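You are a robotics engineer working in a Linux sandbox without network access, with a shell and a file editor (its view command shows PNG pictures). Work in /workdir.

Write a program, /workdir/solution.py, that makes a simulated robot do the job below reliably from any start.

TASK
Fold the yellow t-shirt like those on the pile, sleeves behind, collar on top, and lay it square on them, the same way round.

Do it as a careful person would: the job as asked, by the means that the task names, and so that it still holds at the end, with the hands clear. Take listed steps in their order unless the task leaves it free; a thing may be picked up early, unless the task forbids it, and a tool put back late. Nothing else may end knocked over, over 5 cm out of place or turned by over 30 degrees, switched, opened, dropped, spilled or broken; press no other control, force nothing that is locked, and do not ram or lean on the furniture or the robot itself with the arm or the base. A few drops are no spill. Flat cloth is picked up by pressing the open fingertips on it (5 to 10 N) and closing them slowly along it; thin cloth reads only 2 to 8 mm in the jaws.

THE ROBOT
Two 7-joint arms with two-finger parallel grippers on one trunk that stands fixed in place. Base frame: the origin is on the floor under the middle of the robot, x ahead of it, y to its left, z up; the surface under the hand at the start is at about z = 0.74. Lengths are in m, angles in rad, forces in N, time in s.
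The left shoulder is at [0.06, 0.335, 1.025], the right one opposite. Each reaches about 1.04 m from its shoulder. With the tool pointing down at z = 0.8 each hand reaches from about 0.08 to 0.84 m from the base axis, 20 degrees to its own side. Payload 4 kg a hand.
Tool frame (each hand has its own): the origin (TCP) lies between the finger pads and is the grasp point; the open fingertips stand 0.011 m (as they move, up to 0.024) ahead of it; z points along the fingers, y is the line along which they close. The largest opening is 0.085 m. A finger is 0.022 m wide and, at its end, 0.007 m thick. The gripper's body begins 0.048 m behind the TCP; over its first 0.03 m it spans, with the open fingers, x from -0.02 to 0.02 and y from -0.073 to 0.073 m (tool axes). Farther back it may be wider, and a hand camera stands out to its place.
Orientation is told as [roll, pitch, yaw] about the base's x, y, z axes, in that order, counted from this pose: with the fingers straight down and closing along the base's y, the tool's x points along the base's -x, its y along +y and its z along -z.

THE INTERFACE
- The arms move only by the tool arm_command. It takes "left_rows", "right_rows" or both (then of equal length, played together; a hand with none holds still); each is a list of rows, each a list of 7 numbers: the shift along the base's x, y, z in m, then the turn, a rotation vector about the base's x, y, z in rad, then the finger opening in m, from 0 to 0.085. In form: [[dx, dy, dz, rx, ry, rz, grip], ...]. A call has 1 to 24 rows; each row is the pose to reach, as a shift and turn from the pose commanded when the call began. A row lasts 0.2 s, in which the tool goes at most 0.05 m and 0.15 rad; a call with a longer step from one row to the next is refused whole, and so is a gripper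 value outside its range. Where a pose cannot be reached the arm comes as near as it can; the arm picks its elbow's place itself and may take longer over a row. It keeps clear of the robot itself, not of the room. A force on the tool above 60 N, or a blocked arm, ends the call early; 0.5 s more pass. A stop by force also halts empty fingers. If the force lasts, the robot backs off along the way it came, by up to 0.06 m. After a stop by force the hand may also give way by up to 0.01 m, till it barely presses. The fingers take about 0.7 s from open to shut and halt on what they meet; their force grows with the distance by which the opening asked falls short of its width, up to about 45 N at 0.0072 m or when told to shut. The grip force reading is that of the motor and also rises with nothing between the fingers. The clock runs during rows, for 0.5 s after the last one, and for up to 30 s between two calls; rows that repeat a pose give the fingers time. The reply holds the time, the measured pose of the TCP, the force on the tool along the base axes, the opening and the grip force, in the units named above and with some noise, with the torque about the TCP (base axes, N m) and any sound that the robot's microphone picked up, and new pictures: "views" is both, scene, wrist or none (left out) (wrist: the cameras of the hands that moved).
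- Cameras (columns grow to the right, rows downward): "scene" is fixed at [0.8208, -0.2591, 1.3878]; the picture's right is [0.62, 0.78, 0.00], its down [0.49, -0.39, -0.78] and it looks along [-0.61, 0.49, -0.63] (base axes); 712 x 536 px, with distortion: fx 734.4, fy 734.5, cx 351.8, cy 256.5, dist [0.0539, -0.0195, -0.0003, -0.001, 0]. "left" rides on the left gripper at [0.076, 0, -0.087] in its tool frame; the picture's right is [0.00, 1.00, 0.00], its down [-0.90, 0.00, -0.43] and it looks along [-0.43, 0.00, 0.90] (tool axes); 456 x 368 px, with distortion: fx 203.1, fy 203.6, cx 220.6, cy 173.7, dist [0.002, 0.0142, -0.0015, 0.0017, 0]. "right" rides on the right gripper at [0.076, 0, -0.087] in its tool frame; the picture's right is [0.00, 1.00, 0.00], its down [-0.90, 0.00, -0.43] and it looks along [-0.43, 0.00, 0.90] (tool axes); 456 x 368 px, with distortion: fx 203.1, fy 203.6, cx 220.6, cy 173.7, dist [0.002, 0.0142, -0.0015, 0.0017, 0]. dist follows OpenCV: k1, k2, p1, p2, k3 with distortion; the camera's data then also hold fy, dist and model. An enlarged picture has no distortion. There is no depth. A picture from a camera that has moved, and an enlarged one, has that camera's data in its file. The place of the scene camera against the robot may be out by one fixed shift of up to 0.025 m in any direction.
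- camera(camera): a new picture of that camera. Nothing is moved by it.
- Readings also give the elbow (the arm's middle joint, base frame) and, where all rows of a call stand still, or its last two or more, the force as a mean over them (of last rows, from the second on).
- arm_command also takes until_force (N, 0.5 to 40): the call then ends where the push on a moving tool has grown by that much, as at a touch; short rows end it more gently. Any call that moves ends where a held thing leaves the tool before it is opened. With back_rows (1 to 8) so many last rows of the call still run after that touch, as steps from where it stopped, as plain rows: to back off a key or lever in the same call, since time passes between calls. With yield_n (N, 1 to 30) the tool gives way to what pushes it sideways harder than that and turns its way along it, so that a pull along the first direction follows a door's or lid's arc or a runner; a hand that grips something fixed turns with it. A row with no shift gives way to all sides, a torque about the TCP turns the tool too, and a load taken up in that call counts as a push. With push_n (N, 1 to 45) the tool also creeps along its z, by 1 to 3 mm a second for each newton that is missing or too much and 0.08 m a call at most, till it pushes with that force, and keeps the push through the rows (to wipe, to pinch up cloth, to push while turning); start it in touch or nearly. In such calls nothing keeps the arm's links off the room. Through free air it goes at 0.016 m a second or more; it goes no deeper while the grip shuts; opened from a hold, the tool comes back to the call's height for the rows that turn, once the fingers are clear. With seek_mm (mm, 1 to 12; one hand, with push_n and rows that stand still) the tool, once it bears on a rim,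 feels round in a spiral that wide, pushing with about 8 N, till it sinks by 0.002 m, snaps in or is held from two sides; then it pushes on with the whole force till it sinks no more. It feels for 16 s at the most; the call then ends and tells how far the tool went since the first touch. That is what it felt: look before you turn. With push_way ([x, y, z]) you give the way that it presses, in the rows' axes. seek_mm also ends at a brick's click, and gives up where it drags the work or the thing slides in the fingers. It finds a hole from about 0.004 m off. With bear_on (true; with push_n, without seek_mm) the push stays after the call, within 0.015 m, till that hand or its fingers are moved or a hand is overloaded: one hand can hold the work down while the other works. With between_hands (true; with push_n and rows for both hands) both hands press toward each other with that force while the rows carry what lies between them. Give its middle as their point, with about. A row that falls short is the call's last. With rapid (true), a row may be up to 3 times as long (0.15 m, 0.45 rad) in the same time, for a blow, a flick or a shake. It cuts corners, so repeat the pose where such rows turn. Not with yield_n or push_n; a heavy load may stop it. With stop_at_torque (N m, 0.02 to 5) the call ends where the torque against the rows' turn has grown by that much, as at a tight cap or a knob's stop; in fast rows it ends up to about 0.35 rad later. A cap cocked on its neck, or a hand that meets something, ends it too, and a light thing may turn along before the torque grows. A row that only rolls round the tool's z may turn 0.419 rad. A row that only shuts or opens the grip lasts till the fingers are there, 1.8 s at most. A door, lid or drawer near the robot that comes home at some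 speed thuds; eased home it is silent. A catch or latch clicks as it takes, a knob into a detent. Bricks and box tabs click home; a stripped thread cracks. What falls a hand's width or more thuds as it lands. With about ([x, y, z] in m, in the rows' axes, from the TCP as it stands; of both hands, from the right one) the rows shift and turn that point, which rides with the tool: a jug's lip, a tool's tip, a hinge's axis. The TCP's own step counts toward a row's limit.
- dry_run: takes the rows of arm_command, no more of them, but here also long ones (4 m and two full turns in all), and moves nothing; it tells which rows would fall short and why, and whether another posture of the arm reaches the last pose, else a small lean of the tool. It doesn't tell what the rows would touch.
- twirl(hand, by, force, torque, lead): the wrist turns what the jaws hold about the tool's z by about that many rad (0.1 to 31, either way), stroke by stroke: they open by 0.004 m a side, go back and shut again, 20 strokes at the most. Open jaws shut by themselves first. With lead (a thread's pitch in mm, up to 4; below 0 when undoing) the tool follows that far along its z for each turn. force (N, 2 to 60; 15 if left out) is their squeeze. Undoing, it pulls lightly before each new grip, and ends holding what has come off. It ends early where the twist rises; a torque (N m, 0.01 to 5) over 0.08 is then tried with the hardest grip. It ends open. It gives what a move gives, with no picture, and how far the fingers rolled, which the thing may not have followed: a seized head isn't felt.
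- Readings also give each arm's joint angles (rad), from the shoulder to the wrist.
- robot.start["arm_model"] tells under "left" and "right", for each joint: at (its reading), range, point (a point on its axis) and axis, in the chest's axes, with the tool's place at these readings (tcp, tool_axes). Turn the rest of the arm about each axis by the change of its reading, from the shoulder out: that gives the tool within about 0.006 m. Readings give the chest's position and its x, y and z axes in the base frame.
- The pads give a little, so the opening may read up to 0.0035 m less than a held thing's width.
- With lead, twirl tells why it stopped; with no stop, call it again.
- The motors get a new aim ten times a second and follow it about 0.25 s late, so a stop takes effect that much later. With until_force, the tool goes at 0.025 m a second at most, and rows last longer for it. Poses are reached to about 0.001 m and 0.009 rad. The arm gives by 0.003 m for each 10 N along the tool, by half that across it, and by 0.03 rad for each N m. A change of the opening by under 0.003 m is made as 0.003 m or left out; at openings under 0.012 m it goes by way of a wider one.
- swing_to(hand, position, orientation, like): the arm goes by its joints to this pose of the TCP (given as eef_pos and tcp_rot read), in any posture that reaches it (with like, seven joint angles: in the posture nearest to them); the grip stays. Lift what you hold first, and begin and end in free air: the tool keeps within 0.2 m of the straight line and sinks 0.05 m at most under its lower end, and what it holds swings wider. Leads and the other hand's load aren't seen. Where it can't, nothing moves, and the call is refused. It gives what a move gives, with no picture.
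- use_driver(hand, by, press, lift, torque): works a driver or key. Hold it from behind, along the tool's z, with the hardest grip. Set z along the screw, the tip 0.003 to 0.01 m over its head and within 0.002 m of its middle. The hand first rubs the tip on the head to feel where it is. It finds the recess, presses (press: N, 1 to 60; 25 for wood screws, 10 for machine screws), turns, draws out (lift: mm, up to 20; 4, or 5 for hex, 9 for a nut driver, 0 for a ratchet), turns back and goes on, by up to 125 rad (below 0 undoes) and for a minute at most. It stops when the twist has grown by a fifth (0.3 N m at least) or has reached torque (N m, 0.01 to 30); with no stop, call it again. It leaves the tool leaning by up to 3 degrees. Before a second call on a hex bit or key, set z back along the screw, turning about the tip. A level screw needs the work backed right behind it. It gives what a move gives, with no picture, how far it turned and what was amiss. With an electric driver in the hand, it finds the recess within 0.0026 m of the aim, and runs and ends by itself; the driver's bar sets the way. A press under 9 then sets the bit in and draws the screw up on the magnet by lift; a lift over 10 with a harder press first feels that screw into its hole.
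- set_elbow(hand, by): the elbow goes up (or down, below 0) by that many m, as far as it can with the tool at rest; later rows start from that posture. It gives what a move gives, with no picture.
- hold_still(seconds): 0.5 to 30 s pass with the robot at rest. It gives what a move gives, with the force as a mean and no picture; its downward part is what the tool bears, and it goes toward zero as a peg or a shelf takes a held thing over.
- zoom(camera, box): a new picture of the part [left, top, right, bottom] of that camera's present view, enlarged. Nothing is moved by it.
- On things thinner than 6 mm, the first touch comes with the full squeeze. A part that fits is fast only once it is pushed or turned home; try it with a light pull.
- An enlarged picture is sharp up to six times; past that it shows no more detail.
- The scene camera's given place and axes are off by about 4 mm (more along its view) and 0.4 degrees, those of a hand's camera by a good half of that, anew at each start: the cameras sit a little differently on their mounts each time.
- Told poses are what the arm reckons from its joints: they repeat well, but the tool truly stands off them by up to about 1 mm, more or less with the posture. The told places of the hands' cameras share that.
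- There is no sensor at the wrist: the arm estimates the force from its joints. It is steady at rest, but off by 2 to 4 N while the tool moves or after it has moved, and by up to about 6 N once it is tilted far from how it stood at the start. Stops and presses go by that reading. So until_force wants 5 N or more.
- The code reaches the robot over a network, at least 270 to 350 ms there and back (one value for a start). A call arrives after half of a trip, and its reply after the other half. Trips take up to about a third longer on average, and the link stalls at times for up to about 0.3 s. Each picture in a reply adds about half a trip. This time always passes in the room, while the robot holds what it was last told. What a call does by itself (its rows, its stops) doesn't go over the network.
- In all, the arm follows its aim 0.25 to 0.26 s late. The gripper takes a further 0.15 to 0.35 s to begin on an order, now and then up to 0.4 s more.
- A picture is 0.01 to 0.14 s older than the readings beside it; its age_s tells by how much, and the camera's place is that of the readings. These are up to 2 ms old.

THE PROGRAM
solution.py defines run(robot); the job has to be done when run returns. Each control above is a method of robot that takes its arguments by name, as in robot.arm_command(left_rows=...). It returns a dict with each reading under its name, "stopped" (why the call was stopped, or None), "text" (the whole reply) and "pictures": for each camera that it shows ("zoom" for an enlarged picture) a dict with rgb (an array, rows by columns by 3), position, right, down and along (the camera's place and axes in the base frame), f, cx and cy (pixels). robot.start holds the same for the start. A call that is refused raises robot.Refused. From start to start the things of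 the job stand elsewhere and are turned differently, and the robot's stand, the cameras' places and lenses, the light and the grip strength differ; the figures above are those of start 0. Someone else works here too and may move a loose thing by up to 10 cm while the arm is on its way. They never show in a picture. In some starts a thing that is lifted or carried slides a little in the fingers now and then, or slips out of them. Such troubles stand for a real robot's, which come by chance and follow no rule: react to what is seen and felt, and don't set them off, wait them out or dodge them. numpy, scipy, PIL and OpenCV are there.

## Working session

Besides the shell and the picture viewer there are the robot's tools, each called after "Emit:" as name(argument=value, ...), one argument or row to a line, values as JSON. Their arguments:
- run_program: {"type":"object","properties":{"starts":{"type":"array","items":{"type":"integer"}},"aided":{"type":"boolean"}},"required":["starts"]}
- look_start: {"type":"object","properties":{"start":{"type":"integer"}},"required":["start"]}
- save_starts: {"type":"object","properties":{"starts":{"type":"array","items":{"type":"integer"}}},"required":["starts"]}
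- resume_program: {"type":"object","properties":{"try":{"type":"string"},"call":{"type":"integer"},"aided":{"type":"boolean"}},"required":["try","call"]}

Start 0 reads:
clock: 0.0
left_eef_pos: [0.3961, 0.2335, 1.1133]
left_tcp_rot: [0.0, 0.0, 0.0]
left_wrist_force: [0.0, 0.0, 0.0]
left_wrist_torque: [0.0, 0.0, 0.0]
left_opening: 0.0852
left_gripper_force: 0.1
left_joint angles: [0.038, 0.096, -0.267, 1.545, 0.026, 1.503, 2.836]
left_elbow: [0.0991, 0.334, 1.444]
right_eef_pos: [0.5255, -0.1389, 1.0318]
right_tcp_rot: [0.002, -0.002, 0.002]
right_wrist_force: [0.0, 0.0, 0.0]
right_wrist_torque: [0.0, 0.0, 0.0]
right_opening: 0.0852
right_gripper_force: 0.1
right_joint angles: [0.002, 0.569, -0.691, 1.258, 0.353, 1.433, 2.482]
right_elbow: [0.283, -0.336, 1.382]
chest position: [0.0, 0.0001, 1.0246]
chest axes: [[1.0, 0.0004, 0.0], [-0.0004, 1.0, 0.0], [0.0, 0.0, 1.0]]
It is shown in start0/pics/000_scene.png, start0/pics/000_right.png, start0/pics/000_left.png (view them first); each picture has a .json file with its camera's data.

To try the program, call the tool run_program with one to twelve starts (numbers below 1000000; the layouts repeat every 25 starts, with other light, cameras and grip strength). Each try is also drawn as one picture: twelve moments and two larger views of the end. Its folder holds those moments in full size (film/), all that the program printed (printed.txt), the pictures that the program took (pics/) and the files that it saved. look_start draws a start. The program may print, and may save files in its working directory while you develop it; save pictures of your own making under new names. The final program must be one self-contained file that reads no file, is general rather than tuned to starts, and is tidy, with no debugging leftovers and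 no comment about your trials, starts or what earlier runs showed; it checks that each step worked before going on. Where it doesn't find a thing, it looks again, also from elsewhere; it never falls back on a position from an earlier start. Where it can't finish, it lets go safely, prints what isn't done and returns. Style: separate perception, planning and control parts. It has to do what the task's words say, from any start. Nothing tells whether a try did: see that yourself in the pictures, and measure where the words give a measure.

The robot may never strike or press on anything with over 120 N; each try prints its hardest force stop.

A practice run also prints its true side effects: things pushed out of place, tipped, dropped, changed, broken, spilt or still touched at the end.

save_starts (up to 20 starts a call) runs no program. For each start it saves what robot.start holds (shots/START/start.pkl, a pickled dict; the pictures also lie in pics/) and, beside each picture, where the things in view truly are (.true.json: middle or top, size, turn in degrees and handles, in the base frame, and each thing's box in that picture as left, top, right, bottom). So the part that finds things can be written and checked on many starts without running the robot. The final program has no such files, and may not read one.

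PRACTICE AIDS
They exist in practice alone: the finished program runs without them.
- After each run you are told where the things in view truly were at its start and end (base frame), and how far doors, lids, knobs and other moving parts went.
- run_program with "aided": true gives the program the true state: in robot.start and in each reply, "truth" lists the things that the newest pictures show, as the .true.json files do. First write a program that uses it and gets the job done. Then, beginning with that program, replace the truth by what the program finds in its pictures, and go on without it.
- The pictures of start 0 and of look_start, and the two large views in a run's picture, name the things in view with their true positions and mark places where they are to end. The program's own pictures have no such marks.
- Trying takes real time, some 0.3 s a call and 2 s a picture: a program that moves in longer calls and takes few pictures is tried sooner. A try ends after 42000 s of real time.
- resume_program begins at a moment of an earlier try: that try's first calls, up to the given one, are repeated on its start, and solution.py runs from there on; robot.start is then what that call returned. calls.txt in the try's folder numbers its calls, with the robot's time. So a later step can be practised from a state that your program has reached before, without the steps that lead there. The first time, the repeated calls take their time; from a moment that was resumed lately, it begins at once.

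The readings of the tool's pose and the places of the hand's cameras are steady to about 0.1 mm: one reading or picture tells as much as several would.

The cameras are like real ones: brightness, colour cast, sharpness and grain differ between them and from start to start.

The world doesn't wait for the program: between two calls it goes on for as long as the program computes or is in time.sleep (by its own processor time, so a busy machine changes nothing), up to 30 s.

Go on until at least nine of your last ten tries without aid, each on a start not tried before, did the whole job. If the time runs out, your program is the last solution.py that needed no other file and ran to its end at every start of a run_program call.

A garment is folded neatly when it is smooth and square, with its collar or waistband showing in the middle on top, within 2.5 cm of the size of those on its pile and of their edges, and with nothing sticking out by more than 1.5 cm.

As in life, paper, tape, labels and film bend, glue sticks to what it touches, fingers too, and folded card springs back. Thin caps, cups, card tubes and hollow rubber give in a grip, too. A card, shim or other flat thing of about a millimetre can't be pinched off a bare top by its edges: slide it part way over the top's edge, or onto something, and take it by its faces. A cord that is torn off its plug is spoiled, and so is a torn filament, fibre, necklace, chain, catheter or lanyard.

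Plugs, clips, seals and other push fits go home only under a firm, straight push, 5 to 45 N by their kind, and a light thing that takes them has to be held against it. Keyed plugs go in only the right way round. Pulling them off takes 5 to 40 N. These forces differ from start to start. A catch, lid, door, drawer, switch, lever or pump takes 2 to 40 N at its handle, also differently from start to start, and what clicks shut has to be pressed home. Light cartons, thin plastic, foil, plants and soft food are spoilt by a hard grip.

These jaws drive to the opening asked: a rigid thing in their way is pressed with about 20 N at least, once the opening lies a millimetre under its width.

```bash
cd /workdir; ls -laR . | head -50; cat start0/pics/*.json; nproc; free -g; python3 -V
```

```text
.:
total 16
drwxr-xr-x  4 agent agent 4096 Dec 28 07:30 .
drwxr-xr-x 22 root  root  4096 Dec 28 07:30 ..
drwxr-xr-x  2 agent agent 4096 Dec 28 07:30 pics
drwxr-xr-x  3 agent agent 4096 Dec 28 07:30 start0

./pics:
total 8
drwxr-xr-x 2 agent agent 4096 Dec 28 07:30 .
drwxr-xr-x 4 agent agent 4096 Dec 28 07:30 ..

./start0:
total 12
drwxr-xr-x 3 agent agent 4096 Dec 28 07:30 .
drwxr-xr-x 4 agent agent 4096 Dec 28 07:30 ..
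drwxr-xr-x 2 agent agent 4096 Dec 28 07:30 pics

./start0/pics:
total 864
drwxr-xr-x 2 agent agent   4096 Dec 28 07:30 .
drwxr-xr-x 3 agent agent   4096 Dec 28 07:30 ..
-rw-r--r-- 1 agent agent    272 Jan  1  1970 000_left.json
-rw-r--r-- 1 agent agent 181566 Jan  1  1970 000_left.png
-rw-r--r-- 1 agent agent    271 Jan  1  1970 000_right.json
-rw-r--r-- 1 agent agent 196994 Jan  1  1970 000_right.png
-rw-r--r-- 1 agent agent    277 Jan  1  1970 000_scene.json
-rw-r--r-- 1 agent agent 478312 Jan  1  1970 000_scene.png
{"position": [0.3204, 0.2338, 1.2001], "right": [-0.0018, 1.0, 0.0016], "down": [0.9027, 0.0009, 0.4305], "along": [0.4305, 0.0021, -0.9027], "f": 203.1, "cx": 220.6, "cy": 173.7, "fy": 203.6, "dist": [0.002, 0.0142, -0.0015, 0.0017, 0], "model": "radial", "age_s": 0.109}{"position": [0.449, -0.1395, 1.1189], "right": [-0.003, 1.0, 0.0033], "down": [0.9019, 0.0013, 0.4319], "along": [0.4319, 0.0043, -0.9019], "f": 203.1, "cx": 220.6, "cy": 173.7, "fy": 203.6, "dist": [0.002, 0.0142, -0.0015, 0.0017, 0], "model": "radial", "age_s": 0.126}{"position": [0.8208, -0.2591, 1.3878], "right": [0.6232, 0.7821, 0.0], "down": [0.4898, -0.3903, -0.7795], "along": [-0.6097, 0.4858, -0.6263], "f": 734.4, "cx": 351.8, "cy": 256.5, "fy": 734.5, "dist": [0.0539, -0.0195, -0.0003, -0.001, 0], "model": "radial", "age_s": 0.115}2
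               total        used        free      shared  buff/cache   available
Mem:               3           0           3           0           0           3
Swap:              0           0           0
Python 3.13.15
```

View /workdir/start0/pics/000_scene.png

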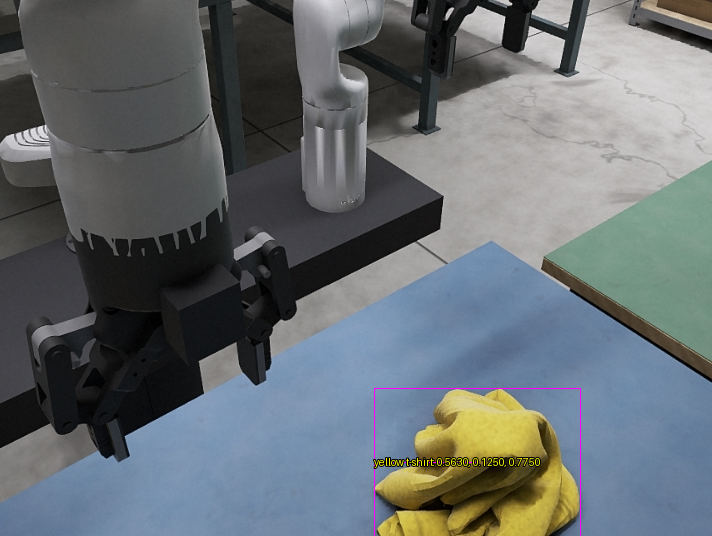

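View /workdir/start0/pics/000_right.png

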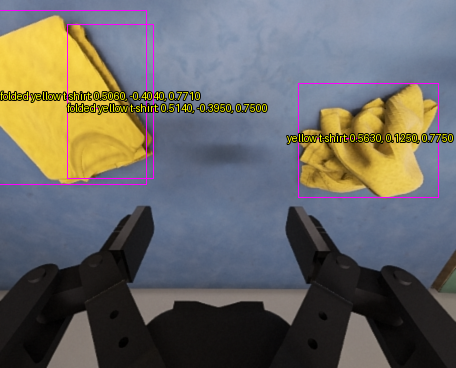

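View /workdir/start0/pics/000_left.png

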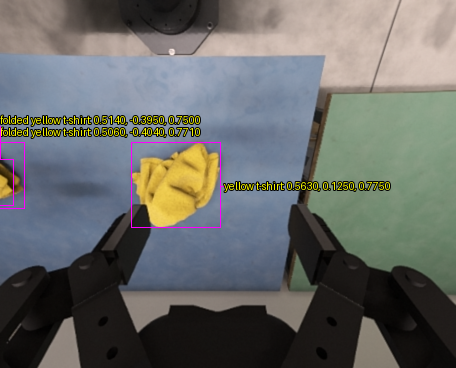

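Emit:
save_starts(
  starts=[0,1,2,3,4,5,6,7,8,9,10,11],
)

```text
shots/0: start.pkl, pics/000_scene.true.json, pics/000_right.true.json, pics/000_left.true.json
shots/1: start.pkl, pics/000_scene.true.json, pics/000_right.true.json, pics/000_left.true.json
shots/2: start.pkl, pics/000_scene.true.json, pics/000_right.true.json, pics/000_left.true.json
shots/3: start.pkl, pics/000_scene.true.json, pics/000_right.true.json, pics/000_left.true.json
shots/4: start.pkl, pics/000_scene.true.json, pics/000_right.true.json, pics/000_left.true.json
shots/5: start.pkl, pics/000_scene.true.json, pics/000_right.true.json, pics/000_left.true.json
shots/6: start.pkl, pics/000_scene.true.json, pics/000_right.true.json, pics/000_left.true.json
shots/7: start.pkl, pics/000_scene.true.json, pics/000_right.true.json, pics/000_left.true.json
shots/8: start.pkl, pics/000_scene.true.json, pics/000_right.true.json, pics/000_left.true.json
shots/9: start.pkl, pics/000_scene.true.json, pics/000_right.true.json, pics/000_left.true.json
shots/10: start.pkl, pics/000_scene.true.json, pics/000_right.true.json, pics/000_left.true.json
shots/11: start.pkl, pics/000_scene.true.json, pics/000_right.true.json, pics/000_left.true.json
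```

```bash
cd /workdir; ls -R shots | head -40; cat shots/0/pics/*.true.json; pip list 2>/dev/null
```

```text
shots:
0
1
10
11
2
3
4
5
6
7
8
9

shots/0:
pics
start.pkl

shots/0/pics:
000_left.json
000_left.png
000_left.true.json
000_right.json
000_right.png
000_right.true.json
000_scene.json
000_scene.png
000_scene.true.json

shots/1:
pics
start.pkl

shots/1/pics:
000_left.json
000_left.png
000_left.true.json
000_right.json
000_right.png
000_right.true.json
{"time_s": 0.0, "things": [{"name": "yellow t-shirt", "centre": [0.563, 0.125, 0.775], "corners": [[0.463, 0.193, 0.744], [0.537, 0.014, 0.751], [0.649, 0.035, 0.741], [0.606, 0.207, 0.747]], "top_z": 0.871, "own_corners": [[0.49, 0.157, 0.742], [0.569, 0.148, 0.742], [0.546, 0.025, 0.741], [0.532, 0.213, 0.743]], "lies_open": 0.18, "neck": [0.633, 0.045, 0.742], "box": [131, 142, 220, 227]}, {"name": "folded yellow t-shirt", "centre": [0.506, -0.404, 0.771], "size": [0.215, 0.244, 0.021], "yaw": -67.0, "tilt": 0, "foot_top_z": [0.761, 0.781], "box": [-23, 159, 13, 205]}, {"name": "folded yellow t-shirt", "centre": [0.514, -0.395, 0.75], "size": [0.215, 0.244, 0.021], "yaw": -69.0, "tilt": 0, "foot_top_z": [0.738, 0.762], "box": [-23, 142, 24, 208]}]}{"time_s": 0.0, "things": [{"name": "yellow t-shirt", "centre": [0.563, 0.125, 0.775], "corners": [[0.463, 0.193, 0.744], [0.537, 0.014, 0.751], [0.649, 0.035, 0.741], [0.606, 0.207, 0.747]], "top_z": 0.871, "own_corners": [[0.49, 0.157, 0.742], [0.569, 0.148, 0.742], [0.546, 0.025, 0.741], [0.532, 0.213, 0.743]], "lies_open": 0.18, "neck": [0.633, 0.045, 0.742], "box": [298, 83, 438, 197]}, {"name": "folded yellow t-shirt", "centre": [0.506, -0.404, 0.771], "size": [0.215, 0.244, 0.021], "yaw": -67.0, "tilt": 0, "foot_top_z": [0.761, 0.781], "box": [-30, 10, 146, 184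]}, {"name": "folded yellow t-shirt", "centre": [0.514, -0.395, 0.75], "size": [0.215, 0.244, 0.021], "yaw": -69.0, "tilt": 0, "foot_top_z": [0.738, 0.762], "box": [67, 24, 153, 178]}]}{"time_s": 0.0, "things": [{"name": "yellow t-shirt", "centre": [0.563, 0.125, 0.775], "corners": [[0.463, 0.193, 0.744], [0.537, 0.014, 0.751], [0.649, 0.035, 0.741], [0.606, 0.207, 0.747]], "top_z": 0.871, "own_corners": [[0.49, 0.157, 0.742], [0.569, 0.148, 0.742], [0.546, 0.025, 0.741], [0.532, 0.213, 0.743]], "lies_open": 0.18, "neck": [0.633, 0.045, 0.742], "box": [374, 388, 580, 538]}, {"name": "folded yellow t-shirt", "centre": [0.506, -0.404, 0.771], "size": [0.215, 0.244, 0.021], "yaw": -67.0, "tilt": 0, "foot_top_z": [0.761, 0.781]}, {"name": "folded yellow t-shirt", "centre": [0.514, -0.395, 0.75], "size": [0.215, 0.244, 0.021], "yaw": -69.0, "tilt": 0, "foot_top_z": [0.738, 0.762]}]}
```

Emit:
save_starts(
  starts=[12,13,14,15,16,17,18,19,20,21,22,23,24],
)

```text
shots/12: start.pkl, pics/000_scene.true.json, pics/000_right.true.json, pics/000_left.true.json
shots/13: start.pkl, pics/000_scene.true.json, pics/000_right.true.json, pics/000_left.true.json
shots/14: start.pkl, pics/000_scene.true.json, pics/000_right.true.json, pics/000_left.true.json
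shots/15: start.pkl, pics/000_scene.true.json, pics/000_right.true.json, pics/000_left.true.json
shots/16: start.pkl, pics/000_scene.true.json, pics/000_right.true.json, pics/000_left.true.json
shots/17: start.pkl, pics/000_scene.true.json, pics/000_right.true.json, pics/000_left.true.json
shots/18: start.pkl, pics/000_scene.true.json, pics/000_right.true.json, pics/000_left.true.json
shots/19: start.pkl, pics/000_scene.true.json, pics/000_right.true.json, pics/000_left.true.json
shots/20: start.pkl, pics/000_scene.true.json, pics/000_right.true.json, pics/000_left.true.json
shots/21: start.pkl, pics/000_scene.true.json, pics/000_right.true.json, pics/000_left.true.json
shots/22: start.pkl, pics/000_scene.true.json, pics/000_right.true.json, pics/000_left.true.json
shots/23: start.pkl, pics/000_scene.true.json, pics/000_right.true.json, pics/000_left.true.json
shots/24: start.pkl, pics/000_scene.true.json, pics/000_right.true.json, pics/000_left.true.json
```

```bash
cd /workdir; python3 -c "
import pickle, numpy as np
s=pickle.load(open('shots/0/start.pkl','rb'))
for k,v in s.items():
    if k=='pictures':
        for c,p in v.items(): print(c,{a:(b.shape if hasattr(b,'shape') and b.size>10 else b) for a,b in p.items()})
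    else: print(k,repr(v))
"; python3 -c "
import importlib
for m in 'numpy scipy cv2 PIL matplotlib sklearn skimage torch numba mujoco jax'.split():
    try: print(m, importlib.import_module(m).__version__)
    except Exception as e: print(m,'-')
"; which gcc g++ cc clang tcc rustc go; lscpu | head -40
```

```text
stopped None
text 'clock: 0.0\nleft_eef_pos: [0.3961, 0.2335, 1.1133]\nleft_tcp_rot: [0.0, 0.0, 0.0]\nleft_wrist_force: [0.0, 0.0, 0.0]\nleft_wrist_torque: [0.0, 0.0, 0.0]\nleft_opening: 0.0852\nleft_gripper_force: 0.1\nleft_joint angles: [0.038, 0.096, -0.267, 1.545, 0.026, 1.503, 2.836]\nleft_elbow: [0.0991, 0.334, 1.444]\nright_eef_pos: [0.5255, -0.1389, 1.0318]\nright_tcp_rot: [0.002, -0.002, 0.002]\nright_wrist_force: [0.0, 0.0, 0.0]\nright_wrist_torque: [0.0, 0.0, 0.0]\nright_opening: 0.0852\nright_gripper_force: 0.1\nright_joint angles: [0.002, 0.569, -0.691, 1.258, 0.353, 1.433, 2.482]\nright_elbow: [0.283, -0.336, 1.382]\nchest position: [0.0, 0.0001, 1.0246]\nchest axes: [[1.0, 0.0004, 0.0], [-0.0004, 1.0, 0.0], [0.0, 0.0, 1.0]]'
clock 0.0
left_eef_pos [0.3961, 0.2335, 1.1133]
left_tcp_rot [0.0, 0.0, 0.0]
left_wrist_force [0.0, 0.0, 0.0]
left_wrist_torque [0.0, 0.0, 0.0]
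left_opening 0.0852
left_gripper_force 0.1
left_joint angles [0.038, 0.096, -0.267, 1.545, 0.026, 1.503, 2.836]
left_elbow [0.0991, 0.334, 1.444]
right_eef_pos [0.5255, -0.1389, 1.0318]
right_tcp_rot [0.002, -0.002, 0.002]
right_wrist_force [0.0, 0.0, 0.0]
right_wrist_torque [0.0, 0.0, 0.0]
right_opening 0.0852
right_gripper_force 0.1
right_joint angles [0.002, 0.569, -0.691, 1.258, 0.353, 1.433, 2.482]
right_elbow [0.283, -0.336, 1.382]
chest position [0.0, 0.0001, 1.0246]
chest axes [[1.0, 0.0004, 0.0], [-0.0004, 1.0, 0.0], [0.0, 0.0, 1.0]]
scene {'position': array([ 0.8208, -0.2591,  1.3878]), 'right': array([0.6232, 0.7821, 0.    ]), 'down': array([ 0.4898, -0.3903, -0.7795]), 'along': array([-0.6097,  0.4858, -0.6263]), 'f': 734.4, 'cx': 351.8, 'cy': 256.5, 'fy': 734.5, 'dist': array([ 0.0539, -0.0195, -0.0003, -0.001 ,  0.    ]), 'model': 'radial', 'age_s': 0.115, 'rgb': (536, 712, 3)}
right {'position': array([ 0.449 , -0.1395,  1.1189]), 'right': array([-0.003 ,  1.    ,  0.0033]), 'down': array([0.9019, 0.0013, 0.4319]), 'along': array([ 0.4319,  0.0043, -0.9019]), 'f': 203.1, 'cx': 220.6, 'cy': 173.7, 'fy': 203.6, 'dist': array([ 0.002 ,  0.0142, -0.0015,  0.0017,  0.    ]), 'model': 'radial', 'age_s': 0.126, 'rgb': (368, 456, 3)}
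left {'position': array([0.3204, 0.2338, 1.2001]), 'right': array([-0.0018,  1.    ,  0.0016]), 'down': array([9.027e-01, 9.000e-04, 4.305e-01]), 'along': array([ 0.4305,  0.0021, -0.9027]), 'f': 203.1, 'cx': 220.6, 'cy': 173.7, 'fy': 203.6, 'dist': array([ 0.002 ,  0.0142, -0.0015,  0.0017,  0.    ]), 'model': 'radial', 'age_s': 0.109, 'rgb': (368, 456, 3)}
arm_model {'left': {'at': [0.03787, 0.09687, -0.26756, 1.54514, 0.02583, 1.50325, 2.83546], 'range': [[-3.05433, 3.05433], [-2.19911, 2.19911], [-3.05433, 3.05433], [0.03491, 2.53073], [-3.05433, 3.05433], [-2.04204, 2.04204], [-3.05433, 3.05433]], 'point': [[0.06, 0.33, -0.1284], [0.0602, 0.3354, 0.0], [0.0808, 0.341, 0.2094], [0.0992, 0.3341, 0.419], [0.2956, 0.2654, 0.405], [0.3963, 0.2334, 0.3978], [0.3962, 0.2333, 0.2304]], 'axis': [[0.0, 0.0, -1.0], [0.0379, 0.9993, 0.0], [0.0966, -0.0037, 0.9953], [0.2995, 0.9538, -0.0256], [0.9514, -0.3006, -0.0677], [0.3013, 0.9535, 0.0002], [-0.0002, 0.0003, -1.0]], 'slides': [False, False, False, False, False, False, False], 'tcp': [0.3962, 0.2333, 0.0883], 'tool_axes': [[-1.0, -0.0001, 0.0002], [-0.0001, 1.0, 0.0003], [-0.0002, 0.0003, -1.0]]}, 'right': {'at': [0.00209, 0.56828, -0.69167, 1.25856, 0.35256, 1.43257, 2.48186], 'range': [[-3.05433, 3.05433], [-2.19911, 2.19911], [-3.05433, 3.05433], [0.03491, 2.53073], [-3.05433, 3.05433], [-2.04204, 2.04204], [-3.05433, 3.05433]], 'point': [[0.06, -0.33, -0.1284], [0.06, -0.3354, 0.0], [0.1733, -0.3415, 0.1773], [0.2831, -0.3364, 0.3568], [0.4426, -0.2046, 0.3307], [0.5253, -0.14, 0.3164], [0.5253, -0.1395, 0.1489]], 'axis': [[0.0, 0.0, 1.0], [-0.0022, 1.0, 0.0], [-0.5382, -0.0012, -0.8428], [-0.5392, 0.7691, 0.3433], [-0.7818, -0.6086, 0.1356], [-0.6142, 0.7892, 0.0012], [-0.0011, -0.0024, 1.0]], 'slides': [False, False, False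, False, False, False, False], 'tcp': [0.5255, -0.1391, 0.0069], 'tool_axes': [[-1.0, -0.0015, -0.0011], [-0.0015, 1.0, 0.0024], [0.0011, 0.0024, -1.0]]}}
numpy 2.3.5
scipy 1.16.1
cv2 4.12.0
PIL 12.3.0
matplotlib -
sklearn -
skimage -
torch -
numba -
mujoco 3.10.0
jax -which: no gcc in (/usr/local/sbin:/usr/local/bin:/usr/sbin:/usr/bin:/sbin:/bin)
which: no g++ in (/usr/local/sbin:/usr/local/bin:/usr/sbin:/usr/bin:/sbin:/bin)
which: no cc in (/usr/local/sbin:/usr/local/bin:/usr/sbin:/usr/bin:/sbin:/bin)
which: no clang in (/usr/local/sbin:/usr/local/bin:/usr/sbin:/usr/bin:/sbin:/bin)
which: no tcc in (/usr/local/sbin:/usr/local/bin:/usr/sbin:/usr/bin:/sbin:/bin)
which: no rustc in (/usr/local/sbin:/usr/local/bin:/usr/sbin:/usr/bin:/sbin:/bin)
which: no go in (/usr/local/sbin:/usr/local/bin:/usr/sbin:/usr/bin:/sbin:/bin)
bash: lscpu: command not found
```

```bash
cd /workdir; mkdir -p tmp; cat > tools_montage.py <<'E'
import sys, numpy as np, cv2
def montage(files, cols, out, scale=1.0, labels=None):
    ims=[cv2.imread(f) if isinstance(f,str) else f for f in files]
    h=max(i.shape[0] for i in ims); w=max(i.shape[1] for i in ims)
    rows=(len(ims)+cols-1)//cols
    H=int(h*scale);W=int(w*scale)
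    M=np.zeros((rows*H,cols*W,3),np.uint8)
    for k,i in enumerate(ims):
        j=cv2.resize(i,(int(i.shape[1]*scale),int(i.shape[0]*scale)),interpolation=cv2.INTER_AREA if scale<1 else cv2.INTER_CUBIC)
        r,c=divmod(k,cols)
        M[r*H:r*H+j.shape[0],c*W:c*W+j.shape[1]]=j
        if labels: cv2.putText(M,str(labels[k]),(c*W+3,r*H+16),0,0.5,(0,0,255),2)
    cv2.imwrite(out,M)
E
python3 -c "
from tools_montage import *
for c,s in (('scene',0.5),('left',0.8),('right',0.8)):
    montage([f'shots/{i}/pics/000_{c}.png' for i in range(25)],5,f'tmp/m_{c}.png',s,list(range(25)))
import json,pickle
for i in range(25):
    th={}
    for c in ('scene','left','right'):
        for t in json.load(open(f'shots/{i}/pics/000_{c}.true.json'))['things']:
            th[(t['name'],tuple(t.get('centre',[])))]=t
    s=pickle.load(open(f'shots/{i}/start.pkl','rb'))
    print(i,s['left_eef_pos'],s['right_eef_pos'],s['pictures']['scene']['position'] if 'pictures' in s else s['scene']['position'], s['chest position'])
    for t in th.values():
        print('    ',{k:v for k,v in t.items() if k in('name','centre','size','yaw','lies_open','top_z','foot_top_z')})
"
```

```text
0 [0.3961, 0.2335, 1.1133] [0.5255, -0.1389, 1.0318] [ 0.8208 -0.2591  1.3878] [0.0, 0.0001, 1.0246]
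     {'name': 'yellow t-shirt', 'centre': [0.563, 0.125, 0.775], 'top_z': 0.871, 'lies_open': 0.18}
     {'name': 'folded yellow t-shirt', 'centre': [0.506, -0.404, 0.771], 'size': [0.215, 0.244, 0.021], 'yaw': -67.0, 'foot_top_z': [0.761, 0.781]}
     {'name': 'folded yellow t-shirt', 'centre': [0.514, -0.395, 0.75], 'size': [0.215, 0.244, 0.021], 'yaw': -69.0, 'foot_top_z': [0.738, 0.762]}
1 [0.375, 0.0282, 1.0177] [0.4313, -0.3312, 1.0979] [ 0.7748 -0.0882  1.485 ] [-0.0, 0.0001, 1.0248]
     {'name': 'yellow t-shirt', 'centre': [0.523, -0.071, 0.775], 'top_z': 0.871, 'lies_open': 0.18}
2 [0.4526, 0.0801, 1.082] [0.4456, -0.3108, 1.0744] [0.6923 0.3531 1.3024] [0.0, 0.0001, 1.0247]
     {'name': 'yellow t-shirt', 'centre': [0.474, -0.135, 0.775], 'top_z': 0.871, 'lies_open': 0.18}
     {'name': 'folded yellow t-shirt', 'centre': [0.426, -0.615, 0.771], 'size': [0.215, 0.244, 0.021], 'yaw': -103.0, 'foot_top_z': [0.761, 0.781]}
     {'name': 'folded yellow t-shirt', 'centre': [0.436, -0.617, 0.75], 'size': [0.215, 0.244, 0.021], 'yaw': -106.0, 'foot_top_z': [0.738, 0.762]}
3 [0.3766, -0.0056, 1.0562] [0.4524, -0.445, 1.0706] [ 0.1499 -0.6206  1.4403] [-0.0001, 0.0, 1.0249]
     {'name': 'yellow t-shirt', 'centre': [0.527, -0.245, 0.775], 'top_z': 0.871, 'lies_open': 0.18}
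4 [0.5168, 0.2871, 1.023] [0.5359, -0.088, 1.0074] [0.8745 0.4724 1.2932] [-0.0001, -0.0001, 1.0249]
     {'name': 'yellow t-shirt', 'centre': [0.604, 0.136, 0.775], 'top_z': 0.871, 'lies_open': 0.18}
5 [0.4746, 0.6109, 1.0215] [0.3744, 0.0365, 0.9864] [0.787  0.837  1.3886] [0.0001, 0.0, 1.0249]
     {'name': 'yellow t-shirt', 'centre': [0.567, 0.45, 0.775], 'top_z': 0.871, 'lies_open': 0.18}
     {'name': 'folded yellow t-shirt', 'centre': [0.679, -0.139, 0.771], 'size': [0.215, 0.244, 0.021], 'yaw': -95.0, 'foot_top_z': [0.761, 0.781]}
     {'name': 'folded yellow t-shirt', 'centre': [0.688, -0.141, 0.75], 'size': [0.215, 0.244, 0.021], 'yaw': -98.0, 'foot_top_z': [0.738, 0.762]}
6 [0.4932, 0.2284, 1.0489] [0.5094, -0.189, 1.0411] [0.9473 0.0861 1.4142] [-0.0001, 0.0, 1.0248]
     {'name': 'yellow t-shirt', 'centre': [0.621, -0.036, 0.775], 'top_z': 0.871, 'lies_open': 0.18}
7 [0.3748, 0.0252, 1.0153] [0.4328, -0.3294, 1.0564] [0.7456 0.2332 1.2814] [-0.0, -0.0001, 1.0247]
     {'name': 'yellow t-shirt', 'centre': [0.398, -0.117, 0.775], 'top_z': 0.871, 'lies_open': 0.18}
     {'name': 'folded yellow t-shirt', 'centre': [0.536, -0.659, 0.771], 'size': [0.215, 0.244, 0.021], 'yaw': -76.0, 'foot_top_z': [0.761, 0.781]}
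8 [0.433, 0.1538, 1.0576] [0.4281, -0.1672, 1.0669] [-0.0309  0.3256  1.421 ] [0.0, -0.0, 1.0247]
     {'name': 'yellow t-shirt', 'centre': [0.43, 0.047, 0.775], 'top_z': 0.871, 'lies_open': 0.18}
9 [0.4531, 0.0783, 1.0274] [0.421, -0.3445, 1.0866] [ 0.7785 -0.5126  1.3618] [0.0001, 0.0, 1.0247]
     {'name': 'yellow t-shirt', 'centre': [0.532, -0.112, 0.775], 'top_z': 0.871, 'lies_open': 0.18}
10 [0.4541, 0.0708, 1.0962] [0.4437, -0.3139, 1.0654] [0.7054 0.0267 1.5156] [0.0, -0.0, 1.0245]
     {'name': 'yellow t-shirt', 'centre': [0.46, -0.139, 0.775], 'top_z': 0.871, 'lies_open': 0.18}
     {'name': 'folded yellow t-shirt', 'centre': [0.412, -0.597, 0.771], 'size': [0.215, 0.244, 0.021], 'yaw': -57.0, 'foot_top_z': [0.761, 0.781]}
     {'name': 'folded yellow t-shirt', 'centre': [0.417, -0.588, 0.75], 'size': [0.215, 0.244, 0.021], 'yaw': -60.0, 'foot_top_z': [0.738, 0.762]}
11 [0.4516, 0.0861, 1.0427] [0.4796, -0.3752, 1.0467] [ 0.8079 -0.5154  1.3396] [-0.0002, -0.0001, 1.0249]
     {'name': 'yellow t-shirt', 'centre': [0.485, -0.164, 0.775], 'top_z': 0.871, 'lies_open': 0.18}
     {'name': 'folded yellow t-shirt', 'centre': [0.454, -0.663, 0.771], 'size': [0.215, 0.244, 0.021], 'yaw': -78.0, 'foot_top_z': [0.761, 0.781]}
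     {'name': 'folded yellow t-shirt', 'centre': [0.465, -0.65, 0.75], 'size': [0.215, 0.244, 0.021], 'yaw': -81.0, 'foot_top_z': [0.738, 0.762]}
12 [0.4888, 0.2368, 1.0613] [0.4178, -0.1931, 1.1136] [ 0.8207 -0.246   1.5051] [0.0, -0.0, 1.0249]
     {'name': 'yellow t-shirt', 'centre': [0.608, -0.041, 0.775], 'top_z': 0.871, 'lies_open': 0.18}
13 [0.3741, 0.0331, 1.0383] [0.5025, -0.412, 1.0539] [0.5212 0.3544 1.3873] [-0.0001, -0.0002, 1.025]
     {'name': 'yellow t-shirt', 'centre': [0.473, -0.043, 0.775], 'top_z': 0.871, 'lies_open': 0.18}
     {'name': 'folded yellow t-shirt', 'centre': [0.517, -0.749, 0.771], 'size': [0.215, 0.244, 0.021], 'yaw': -60.0, 'foot_top_z': [0.761, 0.781]}
     {'name': 'folded yellow t-shirt', 'centre': [0.523, -0.74, 0.75], 'size': [0.215, 0.244, 0.021], 'yaw': -62.0, 'foot_top_z': [0.738, 0.762]}
14 [0.4348, 0.1498, 1.1082] [0.5056, -0.1992, 1.0143] [ 0.4704 -0.52    1.3959] [0.0001, -0.0001, 1.0249]
     {'name': 'yellow t-shirt', 'centre': [0.45, 0.037, 0.775], 'top_z': 0.871, 'lies_open': 0.18}
15 [0.3751, 0.028, 1.0174] [0.4393, -0.4398, 1.0501] [0.6987 0.0431 1.4941] [0.0001, 0.0001, 1.0248]
     {'name': 'yellow t-shirt', 'centre': [0.412, -0.17, 0.775], 'top_z': 0.871, 'lies_open': 0.18}
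     {'name': 'folded yellow t-shirt', 'centre': [0.518, -0.629, 0.771], 'size': [0.215, 0.244, 0.021], 'yaw': -72.0, 'foot_top_z': [0.761, 0.781]}
     {'name': 'folded yellow t-shirt', 'centre': [0.527, -0.616, 0.75], 'size': [0.215, 0.244, 0.021], 'yaw': -75.0, 'foot_top_z': [0.738, 0.762]}
16 [0.4461, 0.1102, 1.1123] [0.4063, -0.3613, 1.1116] [ 0.6275 -0.5496  1.4899] [0.0002, -0.0002, 1.0248]
     {'name': 'yellow t-shirt', 'centre': [0.562, -0.183, 0.775], 'top_z': 0.871, 'lies_open': 0.18}
17 [0.4942, 0.226, 1.0196] [0.4463, -0.1102, 1.1077] [ 0.1925 -0.5103  1.2723] [-0.0, 0.0002, 1.0248]
     {'name': 'yellow t-shirt', 'centre': [0.479, 0.072, 0.775], 'top_z': 0.871, 'lies_open': 0.18}
18 [0.5423, 0.0205, 1.0939] [0.4654, -0.4201, 1.1079] [ 0.1495 -0.654   1.3685] [0.0, -0.0001, 1.0248]
     {'name': 'yellow t-shirt', 'centre': [0.621, -0.224, 0.775], 'top_z': 0.871, 'lies_open': 0.18}
19 [0.5066, 0.1971, 1.0212] [0.4887, -0.2382, 1.035] [ 0.8076 -0.2615  1.4341] [0.0001, 0.0, 1.0247]
     {'name': 'yellow t-shirt', 'centre': [0.544, -0.084, 0.775], 'top_z': 0.871, 'lies_open': 0.18}
20 [0.4485, 0.1039, 1.0486] [0.4524, -0.3014, 1.0497] [ 0.7244 -0.1902  1.5006] [0.0001, 0.0, 1.0248]
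     {'name': 'yellow t-shirt', 'centre': [0.483, -0.147, 0.775], 'top_z': 0.871, 'lies_open': 0.18}
     {'name': 'folded yellow t-shirt', 'centre': [0.556, -0.579, 0.771], 'size': [0.215, 0.244, 0.021], 'yaw': -97.0, 'foot_top_z': [0.761, 0.781]}
     {'name': 'folded yellow t-shirt', 'centre': [0.565, -0.583, 0.75], 'size': [0.215, 0.244, 0.021], 'yaw': -100.0, 'foot_top_z': [0.738, 0.762]}
21 [0.4488, 0.3071, 1.0817] [0.4348, -0.1506, 1.1065] [ 0.7391 -0.2047  1.4784] [0.0, 0.0001, 1.0245]
     {'name': 'yellow t-shirt', 'centre': [0.494, 0.033, 0.775], 'top_z': 0.871, 'lies_open': 0.18}
22 [0.4956, 0.2246, 1.0469] [0.4582, -0.2923, 1.0473] [ 0.744  -0.5225  1.3642] [0.0001, -0.0001, 1.0246]
     {'name': 'yellow t-shirt', 'centre': [0.598, -0.093, 0.775], 'top_z': 0.871, 'lies_open': 0.18}
     {'name': 'folded yellow t-shirt', 'centre': [0.644, -0.559, 0.771], 'size': [0.215, 0.244, 0.021], 'yaw': -84.0, 'foot_top_z': [0.761, 0.781]}
     {'name': 'folded yellow t-shirt', 'centre': [0.656, -0.55, 0.75], 'size': [0.215, 0.244, 0.021], 'yaw': -87.0, 'foot_top_z': [0.738, 0.762]}
23 [0.4936, 0.2277, 1.0524] [0.504, -0.2029, 1.0486] [ 0.7777 -0.3393  1.3946] [0.0001, -0.0, 1.025]
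     {'name': 'yellow t-shirt', 'centre': [0.516, -0.032, 0.775], 'top_z': 0.871, 'lies_open': 0.18}
     {'name': 'folded yellow t-shirt', 'centre': [0.586, -0.534, 0.771], 'size': [0.215, 0.244, 0.021], 'yaw': -62.0, 'foot_top_z': [0.761, 0.781]}
     {'name': 'folded yellow t-shirt', 'centre': [0.592, -0.526, 0.75], 'size': [0.215, 0.244, 0.021], 'yaw': -64.0, 'foot_top_z': [0.738, 0.762]}
24 [0.5084, 0.1927, 1.0402] [0.4976, -0.2192, 1.0476] [ 0.7992 -0.3538  1.4142] [0.0, -0.0001, 1.025]
     {'name': 'yellow t-shirt', 'centre': [0.623, 0.055, 0.775], 'top_z': 0.871, 'lies_open': 0.18}
     {'name': 'folded yellow t-shirt', 'centre': [0.561, -0.511, 0.771], 'size': [0.215, 0.244, 0.021], 'yaw': -88.0, 'foot_top_z': [0.761, 0.781]}
     {'name': 'folded yellow t-shirt', 'centre': [0.57, -0.505, 0.75], 'size': [0.215, 0.244, 0.021], 'yaw': -90.0, 'foot_top_z': [0.738, 0.762]}
```

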